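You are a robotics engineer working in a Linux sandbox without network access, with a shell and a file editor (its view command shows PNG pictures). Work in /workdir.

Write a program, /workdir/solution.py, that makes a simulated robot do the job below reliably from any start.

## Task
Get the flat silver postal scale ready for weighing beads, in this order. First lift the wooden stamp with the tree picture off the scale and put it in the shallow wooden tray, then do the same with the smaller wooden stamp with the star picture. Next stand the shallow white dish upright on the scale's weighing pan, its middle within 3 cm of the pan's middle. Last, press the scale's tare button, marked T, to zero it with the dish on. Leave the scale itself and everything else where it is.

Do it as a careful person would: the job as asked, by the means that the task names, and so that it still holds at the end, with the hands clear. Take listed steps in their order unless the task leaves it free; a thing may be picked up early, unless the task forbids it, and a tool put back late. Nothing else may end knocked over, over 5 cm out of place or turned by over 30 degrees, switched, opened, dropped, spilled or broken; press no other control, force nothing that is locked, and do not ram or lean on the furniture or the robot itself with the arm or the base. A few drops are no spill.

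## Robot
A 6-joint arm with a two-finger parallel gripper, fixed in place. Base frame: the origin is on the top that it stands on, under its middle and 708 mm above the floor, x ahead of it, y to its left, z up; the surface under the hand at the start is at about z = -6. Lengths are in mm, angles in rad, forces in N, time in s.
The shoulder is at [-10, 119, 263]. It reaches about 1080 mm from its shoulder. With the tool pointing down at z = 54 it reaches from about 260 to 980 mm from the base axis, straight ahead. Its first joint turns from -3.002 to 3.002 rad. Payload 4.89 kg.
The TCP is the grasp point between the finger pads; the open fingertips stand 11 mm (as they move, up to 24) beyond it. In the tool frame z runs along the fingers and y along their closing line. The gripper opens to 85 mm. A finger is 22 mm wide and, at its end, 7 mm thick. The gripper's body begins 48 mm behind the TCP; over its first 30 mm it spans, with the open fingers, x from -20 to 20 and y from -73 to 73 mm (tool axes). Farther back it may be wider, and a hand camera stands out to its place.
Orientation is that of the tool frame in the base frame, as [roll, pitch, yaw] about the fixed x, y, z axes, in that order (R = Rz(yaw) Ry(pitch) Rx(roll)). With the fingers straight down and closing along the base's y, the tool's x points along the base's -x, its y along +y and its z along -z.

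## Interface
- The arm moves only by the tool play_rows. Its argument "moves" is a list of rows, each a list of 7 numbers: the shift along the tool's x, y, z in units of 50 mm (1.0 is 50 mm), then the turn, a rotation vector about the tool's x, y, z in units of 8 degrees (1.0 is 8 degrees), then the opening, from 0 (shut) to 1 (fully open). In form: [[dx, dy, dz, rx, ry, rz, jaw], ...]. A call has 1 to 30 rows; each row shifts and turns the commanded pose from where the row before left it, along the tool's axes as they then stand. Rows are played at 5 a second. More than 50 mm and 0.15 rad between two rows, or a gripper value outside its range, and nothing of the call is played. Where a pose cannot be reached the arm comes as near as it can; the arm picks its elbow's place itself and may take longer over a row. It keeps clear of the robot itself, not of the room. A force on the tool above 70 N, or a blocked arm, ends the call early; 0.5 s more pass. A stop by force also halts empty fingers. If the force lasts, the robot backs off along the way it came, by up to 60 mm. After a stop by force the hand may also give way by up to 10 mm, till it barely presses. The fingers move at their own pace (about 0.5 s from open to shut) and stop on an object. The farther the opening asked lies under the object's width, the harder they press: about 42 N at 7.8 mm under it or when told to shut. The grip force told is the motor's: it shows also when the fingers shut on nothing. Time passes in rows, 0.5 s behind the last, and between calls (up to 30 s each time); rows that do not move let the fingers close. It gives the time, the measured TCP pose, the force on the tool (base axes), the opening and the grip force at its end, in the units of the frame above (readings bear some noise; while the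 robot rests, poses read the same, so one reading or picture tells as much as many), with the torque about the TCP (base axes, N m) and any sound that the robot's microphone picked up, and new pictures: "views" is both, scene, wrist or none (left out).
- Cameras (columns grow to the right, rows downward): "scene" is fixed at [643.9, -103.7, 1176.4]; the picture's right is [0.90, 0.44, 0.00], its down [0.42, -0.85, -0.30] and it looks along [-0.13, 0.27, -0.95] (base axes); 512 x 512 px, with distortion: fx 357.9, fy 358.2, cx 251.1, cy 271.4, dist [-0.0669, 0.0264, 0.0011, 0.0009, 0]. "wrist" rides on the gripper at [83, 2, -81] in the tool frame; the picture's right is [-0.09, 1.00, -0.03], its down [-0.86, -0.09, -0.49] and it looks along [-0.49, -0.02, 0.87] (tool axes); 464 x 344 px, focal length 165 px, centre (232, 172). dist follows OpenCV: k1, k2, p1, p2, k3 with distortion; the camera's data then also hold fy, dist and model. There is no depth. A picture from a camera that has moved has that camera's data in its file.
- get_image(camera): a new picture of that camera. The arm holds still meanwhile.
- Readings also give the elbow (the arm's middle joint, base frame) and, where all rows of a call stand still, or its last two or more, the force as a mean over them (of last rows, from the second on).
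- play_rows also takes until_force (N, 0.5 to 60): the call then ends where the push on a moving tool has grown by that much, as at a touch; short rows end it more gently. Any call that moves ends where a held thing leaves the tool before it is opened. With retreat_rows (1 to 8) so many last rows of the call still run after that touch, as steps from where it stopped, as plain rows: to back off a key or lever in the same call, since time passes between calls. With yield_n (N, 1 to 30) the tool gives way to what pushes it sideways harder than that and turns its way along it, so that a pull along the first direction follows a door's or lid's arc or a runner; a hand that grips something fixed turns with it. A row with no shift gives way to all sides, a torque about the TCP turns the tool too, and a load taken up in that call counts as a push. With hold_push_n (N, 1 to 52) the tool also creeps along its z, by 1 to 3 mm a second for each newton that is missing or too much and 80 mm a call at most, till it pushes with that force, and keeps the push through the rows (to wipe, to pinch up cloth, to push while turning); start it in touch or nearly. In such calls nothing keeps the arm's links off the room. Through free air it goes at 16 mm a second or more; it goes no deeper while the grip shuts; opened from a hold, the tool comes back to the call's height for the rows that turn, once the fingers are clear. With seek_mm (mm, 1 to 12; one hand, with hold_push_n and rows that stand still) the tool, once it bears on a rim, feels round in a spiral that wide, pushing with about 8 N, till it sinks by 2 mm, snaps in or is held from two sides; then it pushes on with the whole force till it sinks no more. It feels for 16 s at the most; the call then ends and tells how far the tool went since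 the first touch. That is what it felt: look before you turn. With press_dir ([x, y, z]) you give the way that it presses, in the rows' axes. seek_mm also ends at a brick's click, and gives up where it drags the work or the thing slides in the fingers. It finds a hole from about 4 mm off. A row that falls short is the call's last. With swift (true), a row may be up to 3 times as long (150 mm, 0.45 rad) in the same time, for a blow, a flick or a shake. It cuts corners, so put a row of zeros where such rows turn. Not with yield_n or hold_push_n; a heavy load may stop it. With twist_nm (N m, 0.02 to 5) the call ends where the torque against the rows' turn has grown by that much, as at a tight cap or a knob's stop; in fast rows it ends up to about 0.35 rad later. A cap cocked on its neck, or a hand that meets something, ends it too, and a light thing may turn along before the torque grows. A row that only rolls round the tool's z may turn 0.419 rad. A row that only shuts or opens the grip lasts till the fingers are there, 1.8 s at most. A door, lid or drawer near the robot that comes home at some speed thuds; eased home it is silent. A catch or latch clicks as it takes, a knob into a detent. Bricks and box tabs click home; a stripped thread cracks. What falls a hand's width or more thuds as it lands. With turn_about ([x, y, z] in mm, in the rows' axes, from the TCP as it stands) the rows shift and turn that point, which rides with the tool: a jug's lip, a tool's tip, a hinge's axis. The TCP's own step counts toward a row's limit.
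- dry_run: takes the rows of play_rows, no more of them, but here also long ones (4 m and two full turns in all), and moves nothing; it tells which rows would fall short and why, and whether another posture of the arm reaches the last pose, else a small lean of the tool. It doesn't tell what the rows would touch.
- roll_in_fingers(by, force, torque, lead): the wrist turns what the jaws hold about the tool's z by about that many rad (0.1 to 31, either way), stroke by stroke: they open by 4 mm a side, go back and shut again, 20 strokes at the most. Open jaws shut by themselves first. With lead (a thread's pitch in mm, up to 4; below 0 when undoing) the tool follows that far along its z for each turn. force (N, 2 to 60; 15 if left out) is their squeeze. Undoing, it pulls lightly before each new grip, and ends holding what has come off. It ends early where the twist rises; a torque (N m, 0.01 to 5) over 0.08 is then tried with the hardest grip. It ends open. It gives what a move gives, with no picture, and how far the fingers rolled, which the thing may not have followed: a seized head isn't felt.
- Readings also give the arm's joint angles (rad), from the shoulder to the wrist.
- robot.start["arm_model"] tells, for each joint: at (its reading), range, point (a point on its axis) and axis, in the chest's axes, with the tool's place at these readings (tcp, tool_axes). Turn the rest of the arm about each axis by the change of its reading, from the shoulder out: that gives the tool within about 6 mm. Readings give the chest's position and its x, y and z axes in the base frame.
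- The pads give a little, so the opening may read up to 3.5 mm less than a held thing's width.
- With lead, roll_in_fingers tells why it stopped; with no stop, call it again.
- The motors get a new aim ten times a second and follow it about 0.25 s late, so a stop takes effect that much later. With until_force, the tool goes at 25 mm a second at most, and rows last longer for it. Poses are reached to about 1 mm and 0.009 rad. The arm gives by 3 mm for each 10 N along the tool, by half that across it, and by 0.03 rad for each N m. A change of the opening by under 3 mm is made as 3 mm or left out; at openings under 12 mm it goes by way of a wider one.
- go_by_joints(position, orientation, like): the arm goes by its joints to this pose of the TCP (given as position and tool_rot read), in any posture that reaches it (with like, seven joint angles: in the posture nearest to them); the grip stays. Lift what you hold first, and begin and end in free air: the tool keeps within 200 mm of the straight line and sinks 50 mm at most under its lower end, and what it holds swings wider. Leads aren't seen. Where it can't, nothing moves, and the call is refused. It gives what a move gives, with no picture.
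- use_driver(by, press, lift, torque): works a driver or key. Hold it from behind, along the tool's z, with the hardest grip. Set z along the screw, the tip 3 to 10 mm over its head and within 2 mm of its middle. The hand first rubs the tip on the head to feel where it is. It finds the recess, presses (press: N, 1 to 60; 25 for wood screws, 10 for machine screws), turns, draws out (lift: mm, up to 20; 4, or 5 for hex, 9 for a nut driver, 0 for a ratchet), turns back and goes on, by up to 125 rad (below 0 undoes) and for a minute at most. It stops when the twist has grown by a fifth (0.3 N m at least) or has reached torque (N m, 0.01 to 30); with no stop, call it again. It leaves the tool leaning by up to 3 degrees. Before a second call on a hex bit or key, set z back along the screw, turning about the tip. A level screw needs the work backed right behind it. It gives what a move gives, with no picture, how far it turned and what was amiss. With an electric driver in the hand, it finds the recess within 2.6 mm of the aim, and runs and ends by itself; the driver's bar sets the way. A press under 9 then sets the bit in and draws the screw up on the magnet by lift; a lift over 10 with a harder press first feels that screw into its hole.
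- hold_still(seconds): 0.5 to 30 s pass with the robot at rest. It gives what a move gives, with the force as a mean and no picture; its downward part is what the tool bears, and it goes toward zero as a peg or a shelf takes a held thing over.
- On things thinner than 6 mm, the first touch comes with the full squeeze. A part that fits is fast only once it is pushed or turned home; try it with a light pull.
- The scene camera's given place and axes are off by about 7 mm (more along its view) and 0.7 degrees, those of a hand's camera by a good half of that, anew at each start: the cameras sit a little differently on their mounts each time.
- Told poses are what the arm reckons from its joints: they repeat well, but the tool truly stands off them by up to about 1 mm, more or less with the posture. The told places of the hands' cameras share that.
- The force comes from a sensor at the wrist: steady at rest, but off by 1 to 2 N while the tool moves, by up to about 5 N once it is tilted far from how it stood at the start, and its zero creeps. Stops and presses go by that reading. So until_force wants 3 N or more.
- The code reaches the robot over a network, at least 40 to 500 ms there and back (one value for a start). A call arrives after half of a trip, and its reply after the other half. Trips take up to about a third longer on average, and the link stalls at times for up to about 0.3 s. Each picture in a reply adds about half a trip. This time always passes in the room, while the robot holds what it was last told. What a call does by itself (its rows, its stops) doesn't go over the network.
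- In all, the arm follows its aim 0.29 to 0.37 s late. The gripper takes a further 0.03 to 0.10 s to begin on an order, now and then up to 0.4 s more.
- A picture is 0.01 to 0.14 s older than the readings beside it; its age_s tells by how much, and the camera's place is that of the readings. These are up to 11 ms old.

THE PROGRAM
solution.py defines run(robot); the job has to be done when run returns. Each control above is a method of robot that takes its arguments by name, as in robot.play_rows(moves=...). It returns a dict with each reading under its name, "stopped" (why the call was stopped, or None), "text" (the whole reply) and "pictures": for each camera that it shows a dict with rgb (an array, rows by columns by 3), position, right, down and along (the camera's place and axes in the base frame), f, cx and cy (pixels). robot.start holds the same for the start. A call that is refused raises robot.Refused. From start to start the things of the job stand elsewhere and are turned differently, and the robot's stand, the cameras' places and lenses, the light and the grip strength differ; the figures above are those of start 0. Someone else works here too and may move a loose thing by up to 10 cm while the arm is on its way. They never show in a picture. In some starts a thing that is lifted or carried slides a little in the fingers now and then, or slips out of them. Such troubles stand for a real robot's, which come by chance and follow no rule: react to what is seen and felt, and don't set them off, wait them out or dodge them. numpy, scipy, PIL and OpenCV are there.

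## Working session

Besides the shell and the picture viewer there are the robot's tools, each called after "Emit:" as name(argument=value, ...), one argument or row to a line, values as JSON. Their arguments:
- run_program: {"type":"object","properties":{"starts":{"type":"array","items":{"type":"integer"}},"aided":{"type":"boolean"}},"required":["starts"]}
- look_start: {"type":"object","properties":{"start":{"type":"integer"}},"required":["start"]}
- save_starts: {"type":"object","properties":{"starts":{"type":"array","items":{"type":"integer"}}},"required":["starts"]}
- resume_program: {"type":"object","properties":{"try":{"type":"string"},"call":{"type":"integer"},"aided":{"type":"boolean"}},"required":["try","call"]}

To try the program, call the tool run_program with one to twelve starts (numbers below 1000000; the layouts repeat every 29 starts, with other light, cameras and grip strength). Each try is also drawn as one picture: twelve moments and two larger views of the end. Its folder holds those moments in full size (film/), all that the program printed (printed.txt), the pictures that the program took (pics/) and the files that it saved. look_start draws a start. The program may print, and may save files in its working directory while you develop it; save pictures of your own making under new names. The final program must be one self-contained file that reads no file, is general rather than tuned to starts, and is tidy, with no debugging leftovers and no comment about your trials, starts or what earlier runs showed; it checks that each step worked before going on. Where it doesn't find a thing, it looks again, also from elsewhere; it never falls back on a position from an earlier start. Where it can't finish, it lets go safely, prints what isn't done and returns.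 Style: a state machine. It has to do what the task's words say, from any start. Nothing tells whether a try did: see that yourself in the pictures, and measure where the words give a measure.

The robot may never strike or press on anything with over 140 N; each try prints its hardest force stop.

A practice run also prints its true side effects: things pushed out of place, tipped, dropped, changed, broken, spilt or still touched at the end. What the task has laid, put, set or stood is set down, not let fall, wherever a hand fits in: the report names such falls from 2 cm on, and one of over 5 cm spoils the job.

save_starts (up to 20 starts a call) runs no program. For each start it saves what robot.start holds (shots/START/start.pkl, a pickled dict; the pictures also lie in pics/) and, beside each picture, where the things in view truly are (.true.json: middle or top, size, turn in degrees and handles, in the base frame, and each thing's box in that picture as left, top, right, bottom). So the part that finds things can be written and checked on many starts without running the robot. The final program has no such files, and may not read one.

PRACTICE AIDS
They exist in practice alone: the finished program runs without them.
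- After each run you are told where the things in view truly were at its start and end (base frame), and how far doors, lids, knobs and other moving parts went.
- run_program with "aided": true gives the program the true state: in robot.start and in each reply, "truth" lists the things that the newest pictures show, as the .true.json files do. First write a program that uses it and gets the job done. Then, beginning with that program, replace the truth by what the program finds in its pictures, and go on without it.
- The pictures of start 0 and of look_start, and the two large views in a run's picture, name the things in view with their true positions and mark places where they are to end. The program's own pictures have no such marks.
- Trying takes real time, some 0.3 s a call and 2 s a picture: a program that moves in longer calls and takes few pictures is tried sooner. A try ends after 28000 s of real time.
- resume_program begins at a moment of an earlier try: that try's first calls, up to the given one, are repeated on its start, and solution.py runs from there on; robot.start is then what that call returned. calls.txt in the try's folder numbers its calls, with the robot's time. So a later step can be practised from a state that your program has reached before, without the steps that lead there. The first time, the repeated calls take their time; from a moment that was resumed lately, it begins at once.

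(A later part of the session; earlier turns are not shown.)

```bash
cd /workdir; ls; ls src runs; cat src/p0_head.py src/p1_geom.py src/p2_arm.py
```

```text
common.py
dev.py
pics
runs
shots
solution.py
src
start0
t_cal.py
t_col.py
t_dry.py
t_plan.py
v
runs:
003_start0
005_start3
006_start3
007_start3
008_start18
008_start21
008_start3
009_start20
009_start21
009_start22
009_start23
009_start4
009_start7
010_start21
011_start1
011_start13
011_start15
011_start49
011_start50
011_start8

src:
base0.py
ex1.py
ex2.py
ex3.py
ex4.py
ex5.py
p0_head.py
p1_geom.py
p2_arm.py
p3_stub.py
p3a_view.py
p4_plan.py
p5_aided.py
p5_job.py
p9_log.py
"""Get a postal scale ready for weighing beads.

A state machine moves the tree stamp and then the star stamp from the scale into the
wooden tray, stands the white dish on the pan and presses the tare button.
Lengths are in mm, angles in rad and forces in N, all in the robot's base frame.
"""
from dataclasses import dataclass, replace
from enum import Enum, auto
from itertools import product

import cv2
import numpy as np
from numpy import pi, radians
from scipy import ndimage
from scipy.optimize import least_squares
from scipy.spatial.transform import Rotation

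# --------------------------------------------------------------------------- geometry

UP = np.array([0.0, 0.0, 1.0])


def level(angle):
    """The level unit vector(s) in a compass direction."""
    return np.stack([np.cos(angle), np.sin(angle), np.zeros(np.shape(angle))], -1)


def bearing(v):
    return np.arctan2(v[..., 1], v[..., 0])


def span(v):
    """The length of a vector as seen from above."""
    return np.hypot(v[..., 0], v[..., 1])


def at_height(p, z):
    return np.array([p[0], p[1], z], float)


def wrap(angle, period=2 * pi):
    return (angle + period / 2) % period - period / 2


def unit(v):
    return v / np.maximum(np.linalg.norm(v, axis=-1, keepdims=True), 1e-9)


def dot(a, b):
    return np.sum(a * b, -1)


def hand_axes(heading, lean, roll=0.0):
    """Tool axes: camera side towards heading, fingers leant that way, rolled about x."""
    x = level(heading) * np.cos(lean) + UP * np.sin(lean)
    z = level(heading) * np.sin(lean) - UP * np.cos(lean)
    return np.stack([x, np.cross(z, x), z], -1) @ Rotation.from_euler("x", roll).as_matrix()


@dataclass(frozen=True, eq=False)
class Pose:
    """A pose of the TCP."""
    p: np.ndarray
    heading: float
    lean: float = 0.0
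    roll: float = 0.0

    @property
    def axes(self):
        return hand_axes(self.heading, self.lean, self.roll)

    def shifted(self, by):
        return replace(self, p=self.p + by)

    def backed(self, by):
        """Drawn back along the fingers."""
        return self.shifted(-by * self.axes[:, 2])

    def swung(self, about, angle):
        """Turned about the upright through a point."""
        p = about + Rotation.from_euler("z", angle).apply(self.p - about)
        return replace(self, p=p, heading=self.heading + angle)

    @staticmethod
    def bringing(tool_point, place, heading, lean=0.0, roll=0.0):
        """The pose that brings a point of the tool to a place."""
        return Pose(place - hand_axes(heading, lean, roll) @ tool_point, heading, lean, roll)

    @staticmethod
    def of(p, axes):
        return Pose(np.array(p, float), bearing(axes[:, 0]), np.arcsin(axes[2, 0]),
                    np.arctan2(-axes[2, 1], -axes[2, 2]))


@dataclass(frozen=True, eq=False)
class Box:
    """An upright box: the middle of its top, the direction of its length, and its size."""
    top: np.ndarray
    yaw: float
    length: float
    width: float
    height: float

    @property
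    def foot(self):
        return self.top - UP * self.height

    def quarter_turned(self, n):
        """The same box, described from another of its sides."""
        length, width = (self.width, self.length) if n % 2 else (self.length, self.width)
        return replace(self, yaw=self.yaw + n * pi / 2, length=length, width=width)

    def facing(self, heading):
        return self.quarter_turned(round((heading - self.yaw) / (pi / 2)))

    def outline(self, count):
        """So many points along each side of the top, counter-clockwise."""
        a, b = level(self.yaw) * self.length / 2, level(self.yaw + pi / 2) * self.width / 2
        t = np.linspace(-1, 1, count, endpoint=False)[:, None]
        return self.top + np.vstack([a + t * b, b - t * a, -a - t * b, -b + t * a])

    def beside(self, points):
        """How far points lie outside the box as seen from above; negative inside."""
        d = points - self.top
        c, s = np.cos(self.yaw), np.sin(self.yaw)
        a = np.abs(d[..., 0] * c + d[..., 1] * s) - self.length / 2
        b = np.abs(d[..., 1] * c - d[..., 0] * s) - self.width / 2
        return np.where((a > 0) & (b > 0), np.hypot(a, b), np.maximum(a, b))

    def over(self, points):
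        """Room above the top. Heights are known better than places, so it counts triple."""
        return 3 * (points[..., 2] - self.top[..., 2])

    def clearance(self, points):
        return np.maximum(self.beside(points), self.over(points)).min(-1)


# --------------------------------------------------------------------------- the robot

FULL_OPENING = 85.0
PAD_HALF_WIDTH = 11.0
MOUNTING_PLATE = Box(np.array([-5.0, -42.0, 102.0]), 0.0, 275.0, 345.0, 45.0)


def tip_reach(opening):
    """How far the fingertips stand beyond the TCP; they swing on 57.5 mm links."""
    return np.sqrt(57.5 ** 2 - (opening / 2 - 5.5) ** 2) - 33.0


def low_tip(opening):
    """The tool point between the fingertip corners that are lowest when the hand leans."""
    return np.array([-PAD_HALF_WIDTH, 0.0, tip_reach(opening)])


def finger_points(opening):
    """Tool points on the outer edges of both fingers and their knuckles."""
    edge = [(11, 7 + back / 6, back) for back in np.linspace(0, 36, 7)]
    edge += [(4, 7, 0), (11, 0, 0), (11, 0, 15), (19.5, 2, 39), (19.5, 12, 39), (13.5, 27, 45)]
    return np.array([(sx * x, sy * (opening / 2 + y), tip_reach(opening) - back)
                     for x, y, back in edge for sx in (-1, 1) for sy in (-1, 1)])


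def body_points():
    """Tool points around the gripper's body, the hand camera and the wrist."""
    ring = level(np.linspace(0, 2 * pi, 12, endpoint=False))
    links = [(x, y, z) for x in (-20, 20) for y in (-70, -35, 0, 35, 70) for z in (-50, -90)]
    camera = [ring * 28 + (83, 0, z) for z in (-70, -110)]
    return np.vstack([links, *camera] + [ring * 50 - UP * back for back in range(110, 300, 35)])


def hand_parts(opening):
    """Convex parts of the hand, as tool points, that stand in the hand camera's view."""
    tip, y = tip_reach(opening), opening / 2
    outlines = [[(11, y, tip), (11, y + 7, tip), (11, y, tip - 38), (13, y + 14, tip - 38)],
                [(13, y + 8, tip - 22), (13, y + 33, tip - 48), (13, y + 4, tip - 50)],
                [(20, y + 1, tip - 40), (20, y + 15, tip - 42), (20, 6, -72), (20, 22, -84)],
                [(14, y + 16, tip - 48), (14, y + 33, tip - 48), (20, 45, -92), (20, 75, -92)],
                [(25, 0, -58), (25, 30, -58), (38, 0, -72), (38, 36, -80), (38, 0, -95),
                 (38, 70, -95)]]
    return [np.vstack([np.multiply(outline, (x, side, 1)) for x in (-1, 1)])
            for outline in outlines for side in (-1, 1)]


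class Arm:
    """Plays smooth moves between poses and keeps track of the commanded pose."""

    def __init__(self, robot):
        self.robot = robot
        model = robot.start["arm_model"]
        point, axis = np.array(model["point"]), np.array(model["axis"])
        wrist = point[6] + axis[6] * dot(point[5] - point[6], axis[6])
        links = np.diff([point[1], point[3], point[4], wrist], axis=0)
        self.upper, self.fore, self.knuckle = np.linalg.norm(np.cross(links, axis[1]), axis=1)
        self.sideways = dot(wrist - point[0], axis[1])
        self.hand = np.linalg.norm(model["tcp"] - wrist)
        self.shoulder = point[0] + robot.start["chest position"]
        self.limits = np.delete(model["range"], 2, axis=0)
        self.reply = robot.start
        self.aim = self.pose
        self.jaw = FULL_OPENING

    @property
    def pose(self):
        axes = Rotation.from_euler("xyz", self.reply["tool_rot"]).as_matrix()
        return Pose.of(self.reply["position"], axes)

    @property
    def opening(self):
        return self.reply["gripper_width"]

    def radius(self, p):
        return span(p - self.shoulder)

    def outward(self, p):
        return level(bearing(p - self.shoulder))

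    def straight_heading(self, p, roll=0.0):
        """The heading in line with the arm. The last joint's end stops lie to either side."""
        offset = (self.sideways + self.hand * np.sin(roll)) / self.radius(p)
        return bearing(p - self.shoulder) - np.arcsin(np.clip(offset, -1, 1))

    def twist(self, pose):
        """The heading as counted from the straight one, 0 to 2 pi."""
        return (pose.heading - self.straight_heading(pose.p, pose.roll)) % (2 * pi)

    def slack(self, p, axes):
        """How much reach is left at these poses; negative where the joints can't get there."""
        x, z = axes[..., 0], axes[..., 2]
        wrist = p - self.hand * z - self.shoulder
        swing = bearing(wrist) - np.arcsin(np.minimum(self.sideways / span(wrist), 1))
        ahead, left = level(swing), level(swing + pi / 2)
        knuckle = unit(np.cross(z, left))
        end = wrist - self.knuckle * knuckle
        out, high = dot(end, ahead), end[..., 2]
        bend = np.arccos(np.clip((out ** 2 + high ** 2 - self.upper ** 2 - self.fore ** 2)
                                 / (2 * self.upper * self.fore), -1, 1))
        stoop = np.arctan2(out, high) - np.arctan2(self.fore * np.sin(bend),
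                                                   self.upper + self.fore * np.cos(bend))
        joints = np.stack([swing, stoop, np.maximum(bend, 0.2),
                           np.arctan2(knuckle[..., 2], dot(knuckle, ahead)) + stoop + bend,
                           np.arccos(dot(z, left)),
                           np.arctan2(dot(x, np.cross(knuckle, z)), -dot(x, knuckle))], -1)
        free = (joints > self.limits[:, 0] + 0.04) & (joints < self.limits[:, 1] - 0.04)
        free = free.all(-1) & (out > 150)
        return np.where(free, self.upper + self.fore - 3 - np.hypot(out, high), -100.0)

    def reaches(self, *poses):
        return all(self.slack(pose.p, pose.axes) >= 0 for pose in poses)

    def between(self, a, b, t):
        """A pose on the way from a to b that avoids the base and the last joint's stops."""
        p = a.p + t * (b.p - a.p)
        p += self.outward(p) * max(0, min(self.radius(a.p), self.radius(b.p)) - self.radius(p))
        roll = a.roll + t * (b.roll - a.roll)
        twist = self.twist(a) + t * (self.twist(b) - self.twist(a))
        return Pose(p, self.straight_heading(p, roll) + twist, a.lean + t * (b.lean - a.lean), roll)

    def rows(self, poses):
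        return np.array([[*a.axes.T @ (b.p - a.p) / 50,
                          *Rotation.from_matrix(a.axes.T @ b.axes).as_rotvec() / radians(8),
                          self.jaw / FULL_OPENING] for a, b in zip([self.aim, *poses], poses)])

    def can_go(self, *goals):
        """Whether the robot gets to these poses in turn without being in its own way."""
        if not self.reaches(*goals):
            return False
        poses = [self.between(a, b, t) for a, b in zip([self.aim, *goals], goals)
                 for t in np.linspace(0.1, 1, 10)]
        return "fall short" not in self.robot.dry_run(moves=self.rows(poses).tolist())["text"]

    def play(self, poses, **options):
        """Play one row for each pose. False if the robot stopped or fell short."""
        for first in range(0, len(poses), 30):
            part = poses[first:first + 30]
            self.reply = self.robot.play_rows(moves=self.rows(part).tolist(), **options)
            self.aim, actual = part[-1], self.pose
            missed = np.linalg.norm(actual.p - self.aim.p)
            if Rotation.from_matrix(actual.axes.T @ self.aim.axes).magnitude() > 0.025:
                self.aim = actual
            elif self.reply["stopped"] or missed > 2.5:
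                self.aim = replace(self.aim, p=actual.p)
            if self.reply["stopped"] or missed > 8:
                return False
        return True

    def move(self, goal, opening=None, step=45.0):
        """Go to a pose, easing in and out, by at most step mm a row."""
        if opening is not None:
            self.jaw = min(opening, FULL_OPENING)
        count = int(np.linalg.norm(goal.p - self.aim.p) / step) + 2
        while True:
            pace = np.minimum(np.minimum(np.arange(count), np.arange(count)[::-1]) + 0.5, 2.5)
            poses = [self.between(self.aim, goal, t) for t in np.cumsum(pace) / pace.sum()]
            shift, turn = np.linalg.norm(self.rows(poses)[:, :6].reshape(-1, 2, 3), axis=2).max(0)
            if shift * 50 <= step and turn <= 1.0:
                return self.play(poses + [goal])
            count += 1

    def touch(self, by, force):
        """Shift slowly until the tool meets something. True if it did."""
        count = int(np.linalg.norm(by) / 2.5) + 1
        poses = [self.aim.shifted(by * (i + 1) / count) for i in range(count)]
        return not self.play(poses, until_force=force)

    def grip(self, opening):
        self.jaw = min(opening, FULL_OPENING)
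        self.play([self.aim] * 2)

    def wait(self, seconds):
        self.reply = self.robot.hold_still(seconds=seconds)
```

```bash
cd /workdir; cat src/p3a_view.py src/p3_stub.py src/p4_plan.py
```

```text
# --------------------------------------------------------------------------- cameras

def grid(middle, half, step=1.0, yaw=0.0):
    """A level square of points; columns run along yaw, rows to the left of it."""
    ticks = np.arange(-int(half / step), int(half / step) + 1) * step
    return middle + ticks[None, :, None] * level(yaw) + ticks[:, None, None] * level(yaw + pi / 2)


def table_colour(rgb):
    """The colour of the white table, which makes up the brightest part of a picture."""
    pixels = cv2.blur(rgb, (5, 5))[::2, ::2].reshape(-1, 3).astype(np.float32)
    pixels = pixels[pixels.max(1) < 250]
    pale = pixels.min(1)
    return np.median(pixels[pale >= np.percentile(pale, 85)], axis=0)


def tones(rgb):
    """Lightness, redness against green and yellowness against blue, as logarithms."""
    r, g, b = np.moveaxis(np.log(rgb + 0.04), -1, 0)
    return (r + g + b) / 3, r - g, (r + g) / 2 - b


class View:
    """A white-balanced picture with its camera. What the hand covers is left out (NaN)."""

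    def __init__(self, picture, white=None, hand=None, opening=FULL_OPENING):
        self.picture, self.hand, self.opening = picture, hand, opening
        self.white = table_colour(picture["rgb"]) if white is None else white
        self.correct(np.zeros(6))

    def corrected_camera(self, fix):
        """The camera's place and axes, shifted and turned by fix on its mount."""
        axes = np.column_stack([self.picture[name] for name in ("right", "down", "along")])
        return (self.picture["position"] + axes @ fix[:3],
                axes @ Rotation.from_rotvec(fix[3:]).as_matrix())

    def correct(self, fix):
        self.position, self.axes = self.corrected_camera(fix)
        self.rgb = self.picture["rgb"].astype(np.float32) / self.white
        if self.hand is not None:
            covered = np.zeros(self.rgb.shape[:2], np.uint8)
            for part in hand_parts(self.opening):
                corners = self.project(self.hand.p + part @ self.hand.axes.T)
                cv2.fillConvexPoly(covered, cv2.convexHull(corners.round().astype(np.int32)), 1)
            self.rgb[cv2.dilate(covered, np.ones((3, 3))) > 0] = np.nan

    def project(self, points):
        x, y, z = np.moveaxis((points - self.position) @ self.axes, -1, 0)
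        x, y = np.clip([x, y] / np.maximum(z, 1e-3), -4, 4)
        camera = self.picture
        k1, k2, p1, p2, k3 = camera["dist"] if camera.get("dist") is not None else np.zeros(5)
        r2 = x * x + y * y
        stretch = 1 + r2 * (k1 + r2 * (k2 + r2 * k3)) + 2 * (p1 * y + p2 * x)
        return np.stack([camera["cx"] - 0.5 + camera["f"] * (x * stretch + p2 * r2),
                         camera["cy"] - 0.5 + camera.get("fy", camera["f"]) * (y * stretch + p1 * r2)], -1)

    def sample(self, points):
        """The colours seen at a two-dimensional array of points."""
        return cv2.remap(self.rgb, self.project(points).astype(np.float32), None,
                         cv2.INTER_LINEAR, borderValue=(np.nan,) * 3)

    def tones(self, points):
        return tones(self.sample(points))

    def slide(self, point, z):
        """The point at height z that looks the same as this one."""
        ray = point - self.position
        return self.position + ray * (z - self.position[2]) / ray[..., 2:]


def peak_offset(before, peak, after):
    """Where the top of a parabola through three neighbouring values lies."""
    return np.clip(0.5 * (before - after) / np.minimum(before - 2 * peak + after, -1e-9), -1, 1)


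def matched_marks(a, b, middle):
    """Marks that two views share, as the points of a level plane where each view shows them."""
    step, patch, reach = 1.25, 8, 22
    points = grid(middle, 320, step)
    first, second = (view.tones(points)[0].astype(np.float32) for view in (a, b))
    shared = ndimage.minimum_filter(np.isfinite(first + second), 2 * patch + 9)
    shared &= ndimage.minimum_filter(np.ones_like(shared), 2 * (patch + reach) + 1, mode="constant")
    first, second = (np.nan_to_num(np.exp(light)) for light in (first, second))
    first, second = (cv2.GaussianBlur(x, (0, 0), 0.8) - cv2.GaussianBlur(x, (0, 0), 3)
                     for x in (first, second))
    corners = cv2.goodFeaturesToTrack(first, 120, 0.03, 6, mask=shared.astype(np.uint8), blockSize=9)
    marks = []
    for col, row in [] if corners is None else corners[:, 0].astype(int):
        def around(image, half):
            return image[row - half:row + half + 1, col - half:col + half + 1]
        fit = cv2.matchTemplate(around(second, patch + reach), around(first, patch),
                                cv2.TM_CCOEFF_NORMED)
        i, j = np.unravel_index(fit.argmax(), fit.shape)
        if fit[i, j] > 0.85 and 0 < min(i, j) and max(i, j) < 2 * reach:
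            shift = (j - reach + peak_offset(*fit[i, j - 1:j + 2]),
                     i - reach + peak_offset(*fit[i - 1:i + 2, j]), 0)
            marks.append((points[row, col], points[row, col] + step * np.array(shift)))
    return np.reshape(marks, (-1, 2, 3))


def robust_fit(misses, start, expected, doubt, tolerance):
    """Least squares that discounts misses beyond tolerance and stays near what is expected."""
    def residuals(x):
        m = misses(x) / tolerance
        return np.concatenate([np.sign(m) * np.sqrt(np.log1p(m * m)), (x - expected) / doubt])

    doubt = np.asarray(doubt, float)
    return least_squares(residuals, start, x_scale=doubt, max_nfev=40).x


def mount_correction(views, middle):
    """How the hand camera truly sits, from views of one place with the hand turned differently."""
    pairs = [(a, b, matched_marks(a, b, middle)) for a in views for b in views if a is not b]

    def angles_between_rays(fix):
        angles = []
        for a, b, marks in pairs:
            (pa, axes_a), (pb, axes_b) = a.corrected_camera(fix), b.corrected_camera(fix)
            ray_a = unit(marks[:, 0] - a.position) @ a.axes @ axes_a.T
            ray_b = unit(marks[:, 1] - b.position) @ b.axes @ axes_b.T
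            base = unit(pa - pb)
            spread = np.linalg.norm(np.cross([ray_a, ray_b], base), axis=(0, 2))
            angles.append(np.cross(ray_a, ray_b) @ base / spread)
        return np.concatenate(angles)

    fix = np.zeros(6)
    for tolerance in (0.01, 0.003, 0.0015):
        fix = robust_fit(angles_between_rays, fix, 0, (2, 2, 3, 0.004, 0.004, 0.004), tolerance)
    return fix


def tray_inside(tray):
    wall = 0.027 * tray.length
    return replace(tray, length=tray.length - 2 * wall, width=tray.width - 2 * wall, height=0.77 * tray.height)
@dataclass(frozen=True, eq=False)
class Dish:
    top: np.ndarray
    radius: float
    height: float
    def rim(self, side): return self.top + level(side) * self.radius
    axes = np.eye(3)
# --------------------------------------------------------------------------- planning

STAMP_LEAN = radians(42)  # reaches the tray and keeps the wrist under what hangs above it
TIP_LIFT = 3.5            # of the fingertips over what a stamp stands on
DEEP_BITE, SHORT_BITE = 17.0, 10.0
RELEASE_GAP = 7.0
DISH_FLARE = radians(24)
DISH_OPENING = 30.0


@dataclass(frozen=True, eq=False)
class Hold:
    """How a stamp sits in the leaning hand: its box, with the TCP as origin and heading 0."""
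    box: Box

    @staticmethod
    def planned(stamp, bite):
        """The stamp taken across its width, the fingertips so far in from its near end."""
        foot = hand_axes(0.0, STAMP_LEAN) @ low_tip(stamp.width) - UP * TIP_LIFT
        foot[0] += max(stamp.length / 2 - bite, 0)
        return Hold(replace(stamp, top=foot + UP * stamp.height, yaw=0.0))

    @staticmethod
    def seen(stamp, pose):
        top = Rotation.from_euler("z", -pose.heading).apply(stamp.top - pose.p)
        return Hold(replace(stamp.facing(pose.heading), top=top, yaw=0.0))

    def pose(self, foot, heading):
        """The hand's pose when the stamp stands at foot."""
        return Pose(self.carry(np.zeros(3), foot, heading), heading, STAMP_LEAN)

    def carry(self, points, foot, heading):
        """Where points that ride with the hand are when the stamp stands at foot."""
        d = points - self.box.foot
        return (foot + d[..., :1] * level(heading) + d[..., 1:2] * level(heading + pi / 2)
                + d[..., 2:] * UP)

    def low_points(self, gap):
        """The stamp's base, and the low parts of the fingers when opened by gap."""
        fingers = finger_points(self.box.width + gap) @ hand_axes(0.0, STAMP_LEAN).T
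        return np.vstack([self.box.outline(10) - UP * self.box.height,
                          fingers[fingers[:, 2] < self.box.top[2] + 10]])


def stamp_grasps(arm, stamp, bite, obstacles):
    """Ways to take a stamp, best first, as (hold, pose, opening)."""
    ways = []
    for side in map(stamp.quarter_turned, range(4)):
        hold = Hold.planned(side, bite)
        pose = hold.pose(side.foot, side.yaw)
        if not arm.reaches(pose, pose.shifted(UP * 50)):
            continue
        for gap in (16, 8):
            opening = min(side.width + gap, FULL_OPENING)
            points = pose.p + np.vstack([finger_points(opening), body_points()]) @ pose.axes.T
            room = min([6.0] + [box.clearance(points) for box in obstacles])
            merit = 4 * room + gap / 2 - 2 * abs(arm.twist(pose) - 1) - side.width / 4
            ways.append((merit, hold, pose, opening))
    return [way[1:] for way in sorted(ways, key=lambda way: -way[0])]


def plan_tray(arm, tray, obstacles, holds):
    """Find where to set stamps down in the tray, one after the other, with the most room.

    Gives the least clearance, and the foot and heading of the first stamp.
    """
    random = np.random.default_rng(0)
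    inside = tray_inside(tray)
    floor = inside.foot[2]
    body = body_points() @ hand_axes(0.0, STAMP_LEAN).T

    def stand(spots):
        foot = np.insert(spots[:, None, :2], 2, floor, axis=2)
        return foot, arm.straight_heading(foot) + spots[:, 2:]

    def room_alone(hold, spots):
        foot, heading = stand(spots)
        slack = arm.slack(hold.carry(np.zeros(3), foot, heading),
                          hand_axes(heading, STAMP_LEAN))[:, 0]
        points = hold.carry(hold.low_points(RELEASE_GAP), foot, heading)
        room = np.maximum(-inside.beside(points), inside.over(points)).min(-1)
        for box in obstacles:
            room = np.minimum(room, box.clearance(points))
            if box.top[2] > floor + 40:
                room = np.minimum(room, box.clearance(hold.carry(body, foot, heading)))
        return np.minimum(room, np.where(slack < 1, slack - 30, 6 + slack))

    def room_together(plans):
        rooms = [room_alone(hold, plans[:, i]) for i, hold in enumerate(holds)]
        if len(holds) > 1:
            foot, heading = stand(plans[:, 0])
            first = replace(holds[0].box, top=foot + UP * holds[0].box.height, yaw=heading)
            rooms.append(first.clearance(
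                holds[1].carry(holds[1].low_points(RELEASE_GAP), *stand(plans[:, 1]))))
        return np.minimum(rooms, 20)

    def scatter(hold):
        a, b, twist = random.uniform((-0.45, -0.45, 0.18), (0.45, 0.45, 1.2), (3000, 3)).T
        places = (inside.top + np.outer(a * inside.length, level(inside.yaw))
                  + np.outer(b * inside.width, level(inside.yaw + pi / 2)))
        spots = np.column_stack([places[:, :2], twist])
        room = np.minimum(room_alone(hold, spots), 15)
        return random.choice(spots[np.argsort(-room, kind="stable")[:150]], 1500)

    plans = np.stack([scatter(hold) for hold in holds], 1)
    for spread in (8, 6, 4, 3, 2, 1.5, 1, 0):
        rooms = room_together(plans)
        merit = rooms.min(0) + 0.05 * rooms.mean(0) - np.abs(plans[..., 2] - 0.3).sum(1)
        order = np.argsort(-merit)[:40]
        best, room = plans[order], rooms.min(0)[order[0]]
        noise = random.normal(size=(12, *best.shape)) * spread * (1, 1, 0.02)
        plans = np.vstack([best, *(best + noise)])
        plans[..., 2] = np.clip(plans[..., 2], 0.18, 1.2)
    foot, heading = stand(best[:1, 0])
    return room, foot[0, 0], heading[0, 0]


def dish_pinch(dish, side, facing, slant):
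    """The pose with the dish's wall between the pads, on that side of the dish.

    The camera faces along the rim one way or the other (facing is 1 or -1), and the
    fingers are slanted along the wall.
    """
    depth = 0.5 * dish.height - 4 * abs(slant)
    tips = level(side) * (dish.radius - 3.5 - depth * np.tan(DISH_FLARE)) - UP * depth
    axes = (dish.axes @ hand_axes(side + facing * pi / 2, 0.0, facing * DISH_FLARE)
            @ Rotation.from_euler("y", slant).as_matrix())
    return Pose.of(dish.top + dish.axes @ tips, axes).backed(tip_reach(6))


def dish_pinches(arm, dish, obstacles):
    """Poses to take the dish by its wall, best first."""
    hand = np.vstack([finger_points(DISH_OPENING), body_points()])
    ways = []
    for side, facing, slant in product(np.arange(0, 2 * pi, pi / 12), (1, -1), (0.25, 0.5, -0.25)):
        pose = dish_pinch(dish, side, facing, slant)
        if arm.reaches(pose, pose.backed(50)):
            points = pose.p + hand @ pose.axes.T
            room = min([12.0] + [box.clearance(points) for box in obstacles])
            from_plate = np.hypot(np.maximum(MOUNTING_PLATE.beside(points), 0),
                                  np.maximum(points[:, 2] - MOUNTING_PLATE.top[2], 0)).min()
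            ways.append((3 * room + min(from_plate, 70) - 20 * abs(slant - 0.25)
                         - abs(arm.radius(pose.backed(arm.hand).p) - 520) / 15
                         - 3 * abs(arm.twist(pose) - pi) + dish.rim(side)[2] - dish.top[2], pose))
    return [pose for _, pose in sorted(ways, key=lambda way: -way[0])]
```

```bash
cd /workdir; cat src/p5_aided.py src/p9_log.py; cat common.py dev.py t_cal.py
```

```text
# --------------------------------------------------------------------------- the job

HOVER = 45.0
TRAY_TWIST = 0.3


class State(Enum):
    FIND_SCALE = auto()
    FIND_TRAY = auto()
    PICK_STAMP = auto()
    PLACE_STAMP = auto()
    CHECK_STAMP = auto()
    FIND_DISH = auto()
    PICK_DISH = auto()
    PLACE_DISH = auto()
    CHECK_DISH = auto()
    PRESS_TARE = auto()
    CHECK_ZERO = auto()
    DONE = auto()


class Stuck(Exception):
    """The job can't go on."""


class Job:
    def __init__(self, robot):
        self.robot = robot
        self.arm = Arm(robot)
        self.to_move = ["tree", "star"]
        self.stamps = {}

    def viewpoint(self, target, distance, twist, lean, side=0):
        lean = radians(lean)
        sight = Rotation.from_euler("y", radians(15)).apply(self.cam_along)
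        for d in (0, 20, -20, 40, -40, 70, -70, 110, -110, 150):
            heading = bearing(self.arm.outward(target)) + radians(twist + d)
            pose = Pose.bringing(self.cam + sight * distance + (0, side, 0), target, heading, lean)
            if self.arm.can_go(pose): return pose

    def look_from(self, pose):
        self.go(pose, FULL_OPENING)
        return self.look()

    def look(self, camera='wrist'):
        return self.robot.get_image(camera=camera)

    def before_tray(self, tray, back, height, lean=STAMP_LEAN):
        p = at_height(tray - self.arm.outward(tray) * back, self.table + height)
        return Pose(p, self.arm.straight_heading(p) + TRAY_TWIST, lean)

    def go(self, goal, opening=None):
        arm = self.arm
        if not arm.reaches(goal): print('UNREACHABLE', goal)
        ok = arm.move(goal, opening)
        if not ok: print('STOP', arm.reply['stopped'], arm.pose.p, goal.p, arm.opening, arm.reply.get('heard'))
        return ok

    def T(self, name, key='centre'):
        return self.robot.truth[name, key]

    def box(self, name):
        t = self.T(name)
        return Box(at_height(t['centre'], t['foot_top_z'][1]), radians(t['yaw']), *t['size'])

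    def find_scale(self):
        w = self.robot.start['pictures']['wrist']; pose = self.arm.pose
        self.cam, self.cam_along = pose.axes.T @ (w['position'] - pose.p), pose.axes.T @ w['along']
        self.robot.label = 'SURVEY'
        c = np.array(self.T('wooden stamp tray', 'top')['top'])
        p = at_height(self.arm.shoulder + self.arm.outward(c) * 490, 240)
        self.look_from(Pose(p, self.arm.straight_heading(p) + .3, radians(50))); self.look('scene')
        self.robot.label = 'FIND_SCALE'
        t = self.T('postal scale pan', 'top'); pan = np.array(t['top']); self.k = t['size'][0] / 135
        self.table = pan[2] - 17 * self.k
        c = pan - level(radians(t['yaw'] + 90)) * 17
        for d, twist, lean, side in ((320, 15, 25, 0), (200, 165, 5, 0), (210, 90, 35, 70), (200, 15, 10, -70)):
            self.look_from(self.viewpoint(c, d, twist, lean, side))
        return State.FIND_TRAY

    def find_tray(self):
        t = self.T('wooden stamp tray', 'top'); c = np.array(t['top']); k = self.k
        self.look_from(self.before_tray(c, 290, 150, radians(50)))
        self.look_from(self.before_tray(c, 150, 100, radians(55)))
        self.tray = Box(c + UP * 20 * k, radians(t['yaw']), 277 * k, 185 * k, 26 * k)
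        self.in_tray = [Box(c+level(self.tray.yaw)*-91.8*k+level(self.tray.yaw+pi/2)*46.9*k+UP*22*k,self.tray.yaw-.12,47*k,47*k,22*k)]
        self.gate = self.before_tray(c, 290, 92)
        self.go(self.gate)
        return State.PICK_STAMP

    def pick_stamp(self):
        arm = self.arm; name = self.to_move[0] + ' stamp'
        stamp = self.box(name)
        for _ in range(4):
            others = [self.box(n + ' stamp') for n in self.to_move[1:]]
            for bite in (DEEP_BITE, SHORT_BITE):
                hold, pose, opening = stamp_grasps(arm, stamp, bite, others)[0]
                self.later = [Hold.planned(o, bite) for o in others]
                if plan_tray(arm, self.tray, self.in_tray, [hold] + self.later)[0] > 7: break
            self.look_from(pose.shifted(UP * HOVER))
            before, stamp = stamp, self.box(name)
            if span(before.top - stamp.top) < 3: break
            print('MOVED', name, before.top, stamp.top)
        print(name, 'bite', bite, 'twist', arm.twist(pose).round(2), 'opening', opening)
        arm.move(pose.shifted(UP * 30), opening)
        if arm.touch(pose.p - arm.aim.p, 6): print('BUMP', arm.pose.p - pose.p)
        arm.grip(0)
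        self.hold = hold
        if not self.go(pose.shifted(UP * HOVER)): return self.dropped()
        self.look()
        return State.PLACE_STAMP

    def dropped(self):
        self.arm.wait(1); self.look(); self.look('scene')
        self.arm.grip(85); self.look()
        name = self.to_move[0] + ' stamp' if self.to_move else 'bead dish'
        print('DROPPED', self.T(name))
        if self.T(name)['tilt'] > 20: return State.DONE
        return State.PICK_STAMP if self.to_move else State.FIND_DISH

    def place_stamp(self):
        arm = self.arm; name = self.to_move[0] + ' stamp'
        if arm.twist(arm.aim) > 2:
            p = arm.aim.p - arm.outward(arm.aim.p) * max(0, arm.radius(arm.aim.p) - 650)
            if not self.go(Pose(p, arm.straight_heading(p) + 1, STAMP_LEAN)): return self.dropped()
        if not self.go(self.gate): return self.dropped()
        for i in range(2):
            self.look()
            t = self.T('wooden stamp tray', 'top')
            if span(t['top'] - self.tray.top) > 3: print('TRAY MOVED', t, self.tray.top)
            hold = Hold.seen(self.box(name), arm.pose)
            if np.linalg.norm(hold.box.top - self.hold.box.top) > 2.5 or self.T(name)['tilt'] > 1: print('in hand', (hold.box.top - self.hold.box.top).round(1), self.T(name)['tilt'])
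            room, foot, heading = plan_tray(arm, self.tray, self.in_tray, [hold] + self.later)
            pose = hold.pose(foot, heading)
            if not self.go(pose.shifted(UP * 36)): return self.dropped()
        arm.touch(-UP * 44, 3.5)
        print('room', round(room, 1), 'set at', (arm.pose.p - pose.p).round(1), arm.opening)
        arm.grip(hold.box.width + RELEASE_GAP)
        arm.move(pose.shifted(UP * 36), step=20)
        return State.CHECK_STAMP

    def check_stamp(self):
        self.look_from(self.arm.aim)
        self.look_from(self.before_tray(self.tray.top, 150, 100, radians(55)))
        name = self.to_move.pop(0) + ' stamp'
        self.in_tray.append(self.box(name))
        self.go(self.gate)
        return State.PICK_STAMP if self.to_move else State.FIND_DISH

    def dish(self):
        t = self.T('bead dish')
        return Dish(at_height(t['centre'], t['foot_top_z'][1]), sum(t['size'][:2]) / 4, t['size'][2])

    def find_dish(self):
        self.look('scene')
        for twist, lean in ((170, 40), (180, 12)):
            self.look_from(self.viewpoint(self.dish().top, 220, twist, lean))
        return State.PICK_DISH

    def pick_dish(self):
        arm = self.arm; dish = self.dish()
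        for _ in range(3):
            pose = next(p for p in dish_pinches(arm, dish, [MOUNTING_PLATE, self.box('postal scale')]) if arm.can_go(p.shifted(-50 * p.axes[:, 2]), p) or print('no pinch'))
            self.go(pose.shifted(-50 * pose.axes[:, 2]), 30); self.look()
            before, dish = dish, self.dish()
            if span(before.top - dish.top) < 3: break
            print('MOVED dish', before.top, dish.top)
        arm.move(pose.shifted(-28 * pose.axes[:, 2]))
        if arm.touch(pose.p - arm.aim.p, 6): print('BUMP', arm.pose.p - pose.p)
        arm.grip(0)
        self.held = dish; self.pinch = pose
        if not self.go(pose.shifted(UP * 10)): return self.dropped()
        out = max(0, dish.radius + 20 - MOUNTING_PLATE.beside(dish.top))
        if out and not self.go(arm.aim.shifted(unit(at_height(self.T('postal scale pan', 'top')['top'] - dish.top, 0)) * out * 1.4)): return self.dropped()
        if not self.go(arm.aim.shifted(UP * 32)): return self.dropped()
        self.look(); print('dish width', arm.opening, 'tilt', self.T('bead dish')['tilt'])
        return State.PLACE_DISH

    def place_dish(self):
        arm = self.arm
        goal = replace(self.held, top=self.T('postal scale pan', 'top')['top'] + UP * self.held.height)
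        poses = [self.pinch.swung(self.held.top, side).shifted(goal.top - self.held.top) for side in np.arange(0, 2 * pi, pi / 12)]
        pose = min((p for p in poses if arm.slack(p.p, p.axes) > 30), key=lambda p: abs(arm.twist(p) - arm.twist(arm.aim)))
        if not self.go(pose.shifted(UP * 24)): return self.dropped()
        self.look()
        arm.touch(-UP * 34, 3.5)
        print('dish set at', (arm.pose.p - pose.p).round(1), arm.opening, self.T('bead dish')['tilt'])
        arm.grip(26)
        arm.move(arm.aim.shifted(-50 * pose.axes[:, 2]), step=20)
        return State.CHECK_DISH

    def check_dish(self):
        t = self.T('postal scale pan', 'top'); pan = np.array(t['top'])
        self.mid = pan - level(radians(t['yaw'] + 90)) * 25
        self.tw = np.degrees(self.arm.aim.heading - bearing(self.arm.outward(pan)))
        for lean in (35, 12):
            self.look_from(self.viewpoint(self.mid, 230, self.tw, lean))
        print('dish off', self.dish().top - pan, self.T('bead dish')['tilt'])
        return State.PRESS_TARE

    def press_tare(self):
        arm = self.arm
        pose = Pose.bringing(low_tip(0), np.array(self.T('postal scale tare button')['handles'][0]), arm.aim.heading, radians(10))
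        self.go(pose.shifted(UP * 50), 0); self.go(pose.shifted(UP * 8))
        arm.touch(-UP * 13, 10)
        print('press', (arm.pose.p - pose.p).round(1), arm.reply.get('heard'), arm.reply['contact_force'])
        self.go(pose.shifted(UP * 50))
        return State.CHECK_ZERO

    def check_zero(self):
        self.look_from(self.viewpoint(self.mid, 210, self.tw, 15))
        return State.DONE


def run(robot):
    job = Job(robot)
    state = State.FIND_SCALE
    for _ in range(30):
        if state is State.DONE: break
        robot.label = state.name
        state = getattr(job, state.name.lower())()


class _Logged:
    def __init__(s, robot):
        s._r = robot; s.log = []; s.truth = {}; s.label = 'START'; s.reply = robot.start; s._note(robot.start)
    def _note(s, r):
        if 'position' in r: s.reply = r
        for t in r.get('truth') or []:
            s.truth[t['name'], 'top' if 'top' in t else 'centre'] = t
        for c, p in (r.get('pictures') or {}).items():
            s.log.append(dict(label=s.label, camera=c, pic=p, truth=dict(s.truth), fresh=[t['name'] for t in r.get('truth') or []], reply={k: v for k, v in s.reply.items() if k not in ('pictures', 'truth', 'text')}))
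        return r
    def __getattr__(s, n):
        a = getattr(s._r, n)
        return a if n in ('start', 'Refused') else lambda **k: s._note(a(**k))
_run = run
def run(robot):
    import pickle
    r = _Logged(robot)
    try: _run(r)
    finally: pickle.dump(r.log, open('log.pkl', 'wb'))
import pickle,json,glob,os,numpy as np,cv2
def load(s): return pickle.load(open(f'/workdir/shots/{s}/start.pkl','rb'))
def truth(s):
    T={}
    for c in ('wrist','scene'):
        for t in json.load(open(f'/workdir/shots/{s}/pics/000_{c}.true.json'))['things']: T[t['name']]=t
    return T
def starts(): return sorted(int(x) for x in os.listdir('/workdir/shots'))
def save(n,rgb): cv2.imwrite('/workdir/v/'+n+'.png',np.ascontiguousarray(rgb[...,::-1]) if rgb.ndim==3 else rgb)
def grid(ims,n):
    ims=list(ims)
    while len(ims)%n: ims.append(np.zeros_like(ims[0]))
    return np.vstack([np.hstack(ims[i:i+n]) for i in range(0,len(ims),n)])
def project(pic,P):
    d=np.asarray(P,float)-pic['position']
    z=d@pic['along']; z=np.where(z>1,z,np.nan)
    x=d@pic['right']/z; y=d@pic['down']/z
    if pic.get('dist') is not None:
        k1,k2,p1,p2,k3=pic['dist']; r=x*x+y*y; g=1+r*(k1+r*(k2+r*k3))
        x,y=x*g+2*p1*x*y+p2*(r+2*x*x), y*g+p1*(r+2*y*y)+2*p2*x*y
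    return np.stack([pic['cx']+pic['f']*x,pic['cy']+pic.get('fy',pic['f'])*y],-1)
def top(pic,c,half,res,z):
    n=int(2*half/res); a=(np.arange(n)-(n-1)/2)*res
    X,Y=np.meshgrid(c[0]+a,c[1]-a)
    uv=np.nan_to_num(project(pic,np.stack([X,Y,np.full_like(X,z)],-1)),nan=-99).astype(np.float32)
    return cv2.remap(pic['rgb'],uv[...,0]-.5,uv[...,1]-.5,cv2.INTER_CUBIC)
def ray(pic,uv):
    K=np.array([[pic['f'],0,pic['cx']],[0,pic.get('fy',pic['f']),pic['cy']],[0,0,1]])
    x,y=cv2.undistortPoints(np.array([[uv]],float),K,pic.get('dist'))[0,0]
    d=pic['along']+x*pic['right']+y*pic['down'];return d/np.linalg.norm(d)
def tri(*obs):
    A=np.zeros((3,3));b=np.zeros(3)
    for p,uv in obs:
        d=ray(p,uv);M=np.eye(3)-np.outer(d,d);A+=M;b+=M@p['position']
    X=np.linalg.solve(A,b);return X.round(1),[float(np.linalg.norm(project(p,X)-uv).round(1)) for p,uv in obs]
from common import *
import common,time,types,warnings,sys
tile=common.grid
np.set_printoptions(precision=2,suppress=True,linewidth=170)
for n in ('p0_head','p1_geom','p2_arm','p3a_view','p3b_scale','p3c_stamp','p3d_tray','p3e_dish','p4_plan'):
    if os.path.exists(f'src/{n}.py'): exec(compile(open(f'src/{n}.py').read(),f'src/{n}.py','exec'))
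def logs(pat='*'):
    for f in sorted(glob.glob(f'runs/{pat}/log.pkl')):
        L=pickle.load(open(f,'rb'))
        if 'label' in L[0] and L[0]['truth']: yield f.split('/')[1],L
def views(L,fix=None):
    W=[l for l in L if l['camera']=='wrist' and l['label']!='START'];wh=table_colour(np.vstack([l['pic']['rgb'] for l in W[:3]]))
    for l in W:
        l['v']=View(l['pic'],wh,Pose.of(l['reply']['position'],Rotation.from_euler('xyz',l['reply']['tool_rot']).as_matrix()),l['reply']['gripper_width'])
        if fix is not None:l['v'].correct(fix)
    return W
def tbox(t): return Box(at_height(t['centre'],t['foot_top_z'][1]),radians(t['yaw']),*t['size'])
def ttray(t):
    k=t['size'][0]/262;return Box(np.array(t['top'])+UP*20*k,radians(t['yaw']),277*k,185*k,26*k)
def u8(x,g=200): return np.where(np.isnan(x),np.array([255,0,255]) if x.ndim==3 else 0,np.clip(x*g,0,255)).astype(np.uint8)
from dev import *
ims=[]
for n,L in logs():
    W=views(L);T=W[-1]['truth'];p=T['postal scale pan','top'];pan=np.array(p['top']);k=p['size'][0]/135;y=radians(p['yaw'])
    t0=time.time();V=[l['v'] for l in W[:3]];fix=mount_correction(V,pan+UP*5)
    print(n,fix[:3],fix[3:]*57.3,[len(matched_marks(V[i],V[i-1],pan)) for i in range(3)],round(time.time()-t0,1))
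    W=views(L,fix);b=np.array(T['postal scale tare button','centre']['handles'][0])
    ims.append(np.vstack([u8(l['v'].sample(grid(b-UP-level(y)*35*k,60*k+.01,k*.6,y)))[::-1][60:140] for l in W[:3]+W[-1:]]+[u8(l['v'].sample(grid(tbox(W[2]['truth']['tree stamp','centre']).top,50.01,.5,tbox(W[2]['truth']['tree stamp','centre']).yaw)))[::-1][20:180] for l in W[:3]]))
    ims[-1][40:320:80,158]=(255,0,0);ims[-1][400::160,100]=(255,0,0)
save('a',np.hstack(ims))
```

```bash
cd /workdir; sed -i "s/W=\[l for l in L if l\['camera'\]=='wrist' and l\['label'\]!='START'\]/W=[l for l in L if l['camera']=='wrist' and l['label'] not in ('START','SURVEY')]/" dev.py; sed -i "s/for n,L in logs():/for n,L in logs('011*'):/; s/V=\[l\['v'\] for l in W\[:3\]\]/V=[l['v'] for l in W[:4]]/" t_cal.py; python t_cal.py
```

```text
011_start1 [ 2.8   3.05 -2.7 ] [-0.41 -0.39 -0.02] [19, 35, 12] 0.6
011_start13 [ 4.18 -1.46 -2.26] [-0.01 -0.04 -0.04] [26, 33, 26] 0.5
011_start15 [ 0.06 -2.4   3.37] [-0.05 -0.33 -0.32] [19, 31, 33] 0.5
011_start49 [-0.68  0.17  2.77] [0.13 0.24 0.14] [18, 23, 20] 0.5
011_start50 [ 2.13 -2.73 -3.52] [-0.15  0.04  0.05] [7, 34, 18] 0.6
011_start8 [-0.48 -2.27  2.77] [-0.53 -0.18 -0.3 ] [22, 22, 18] 0.6
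```

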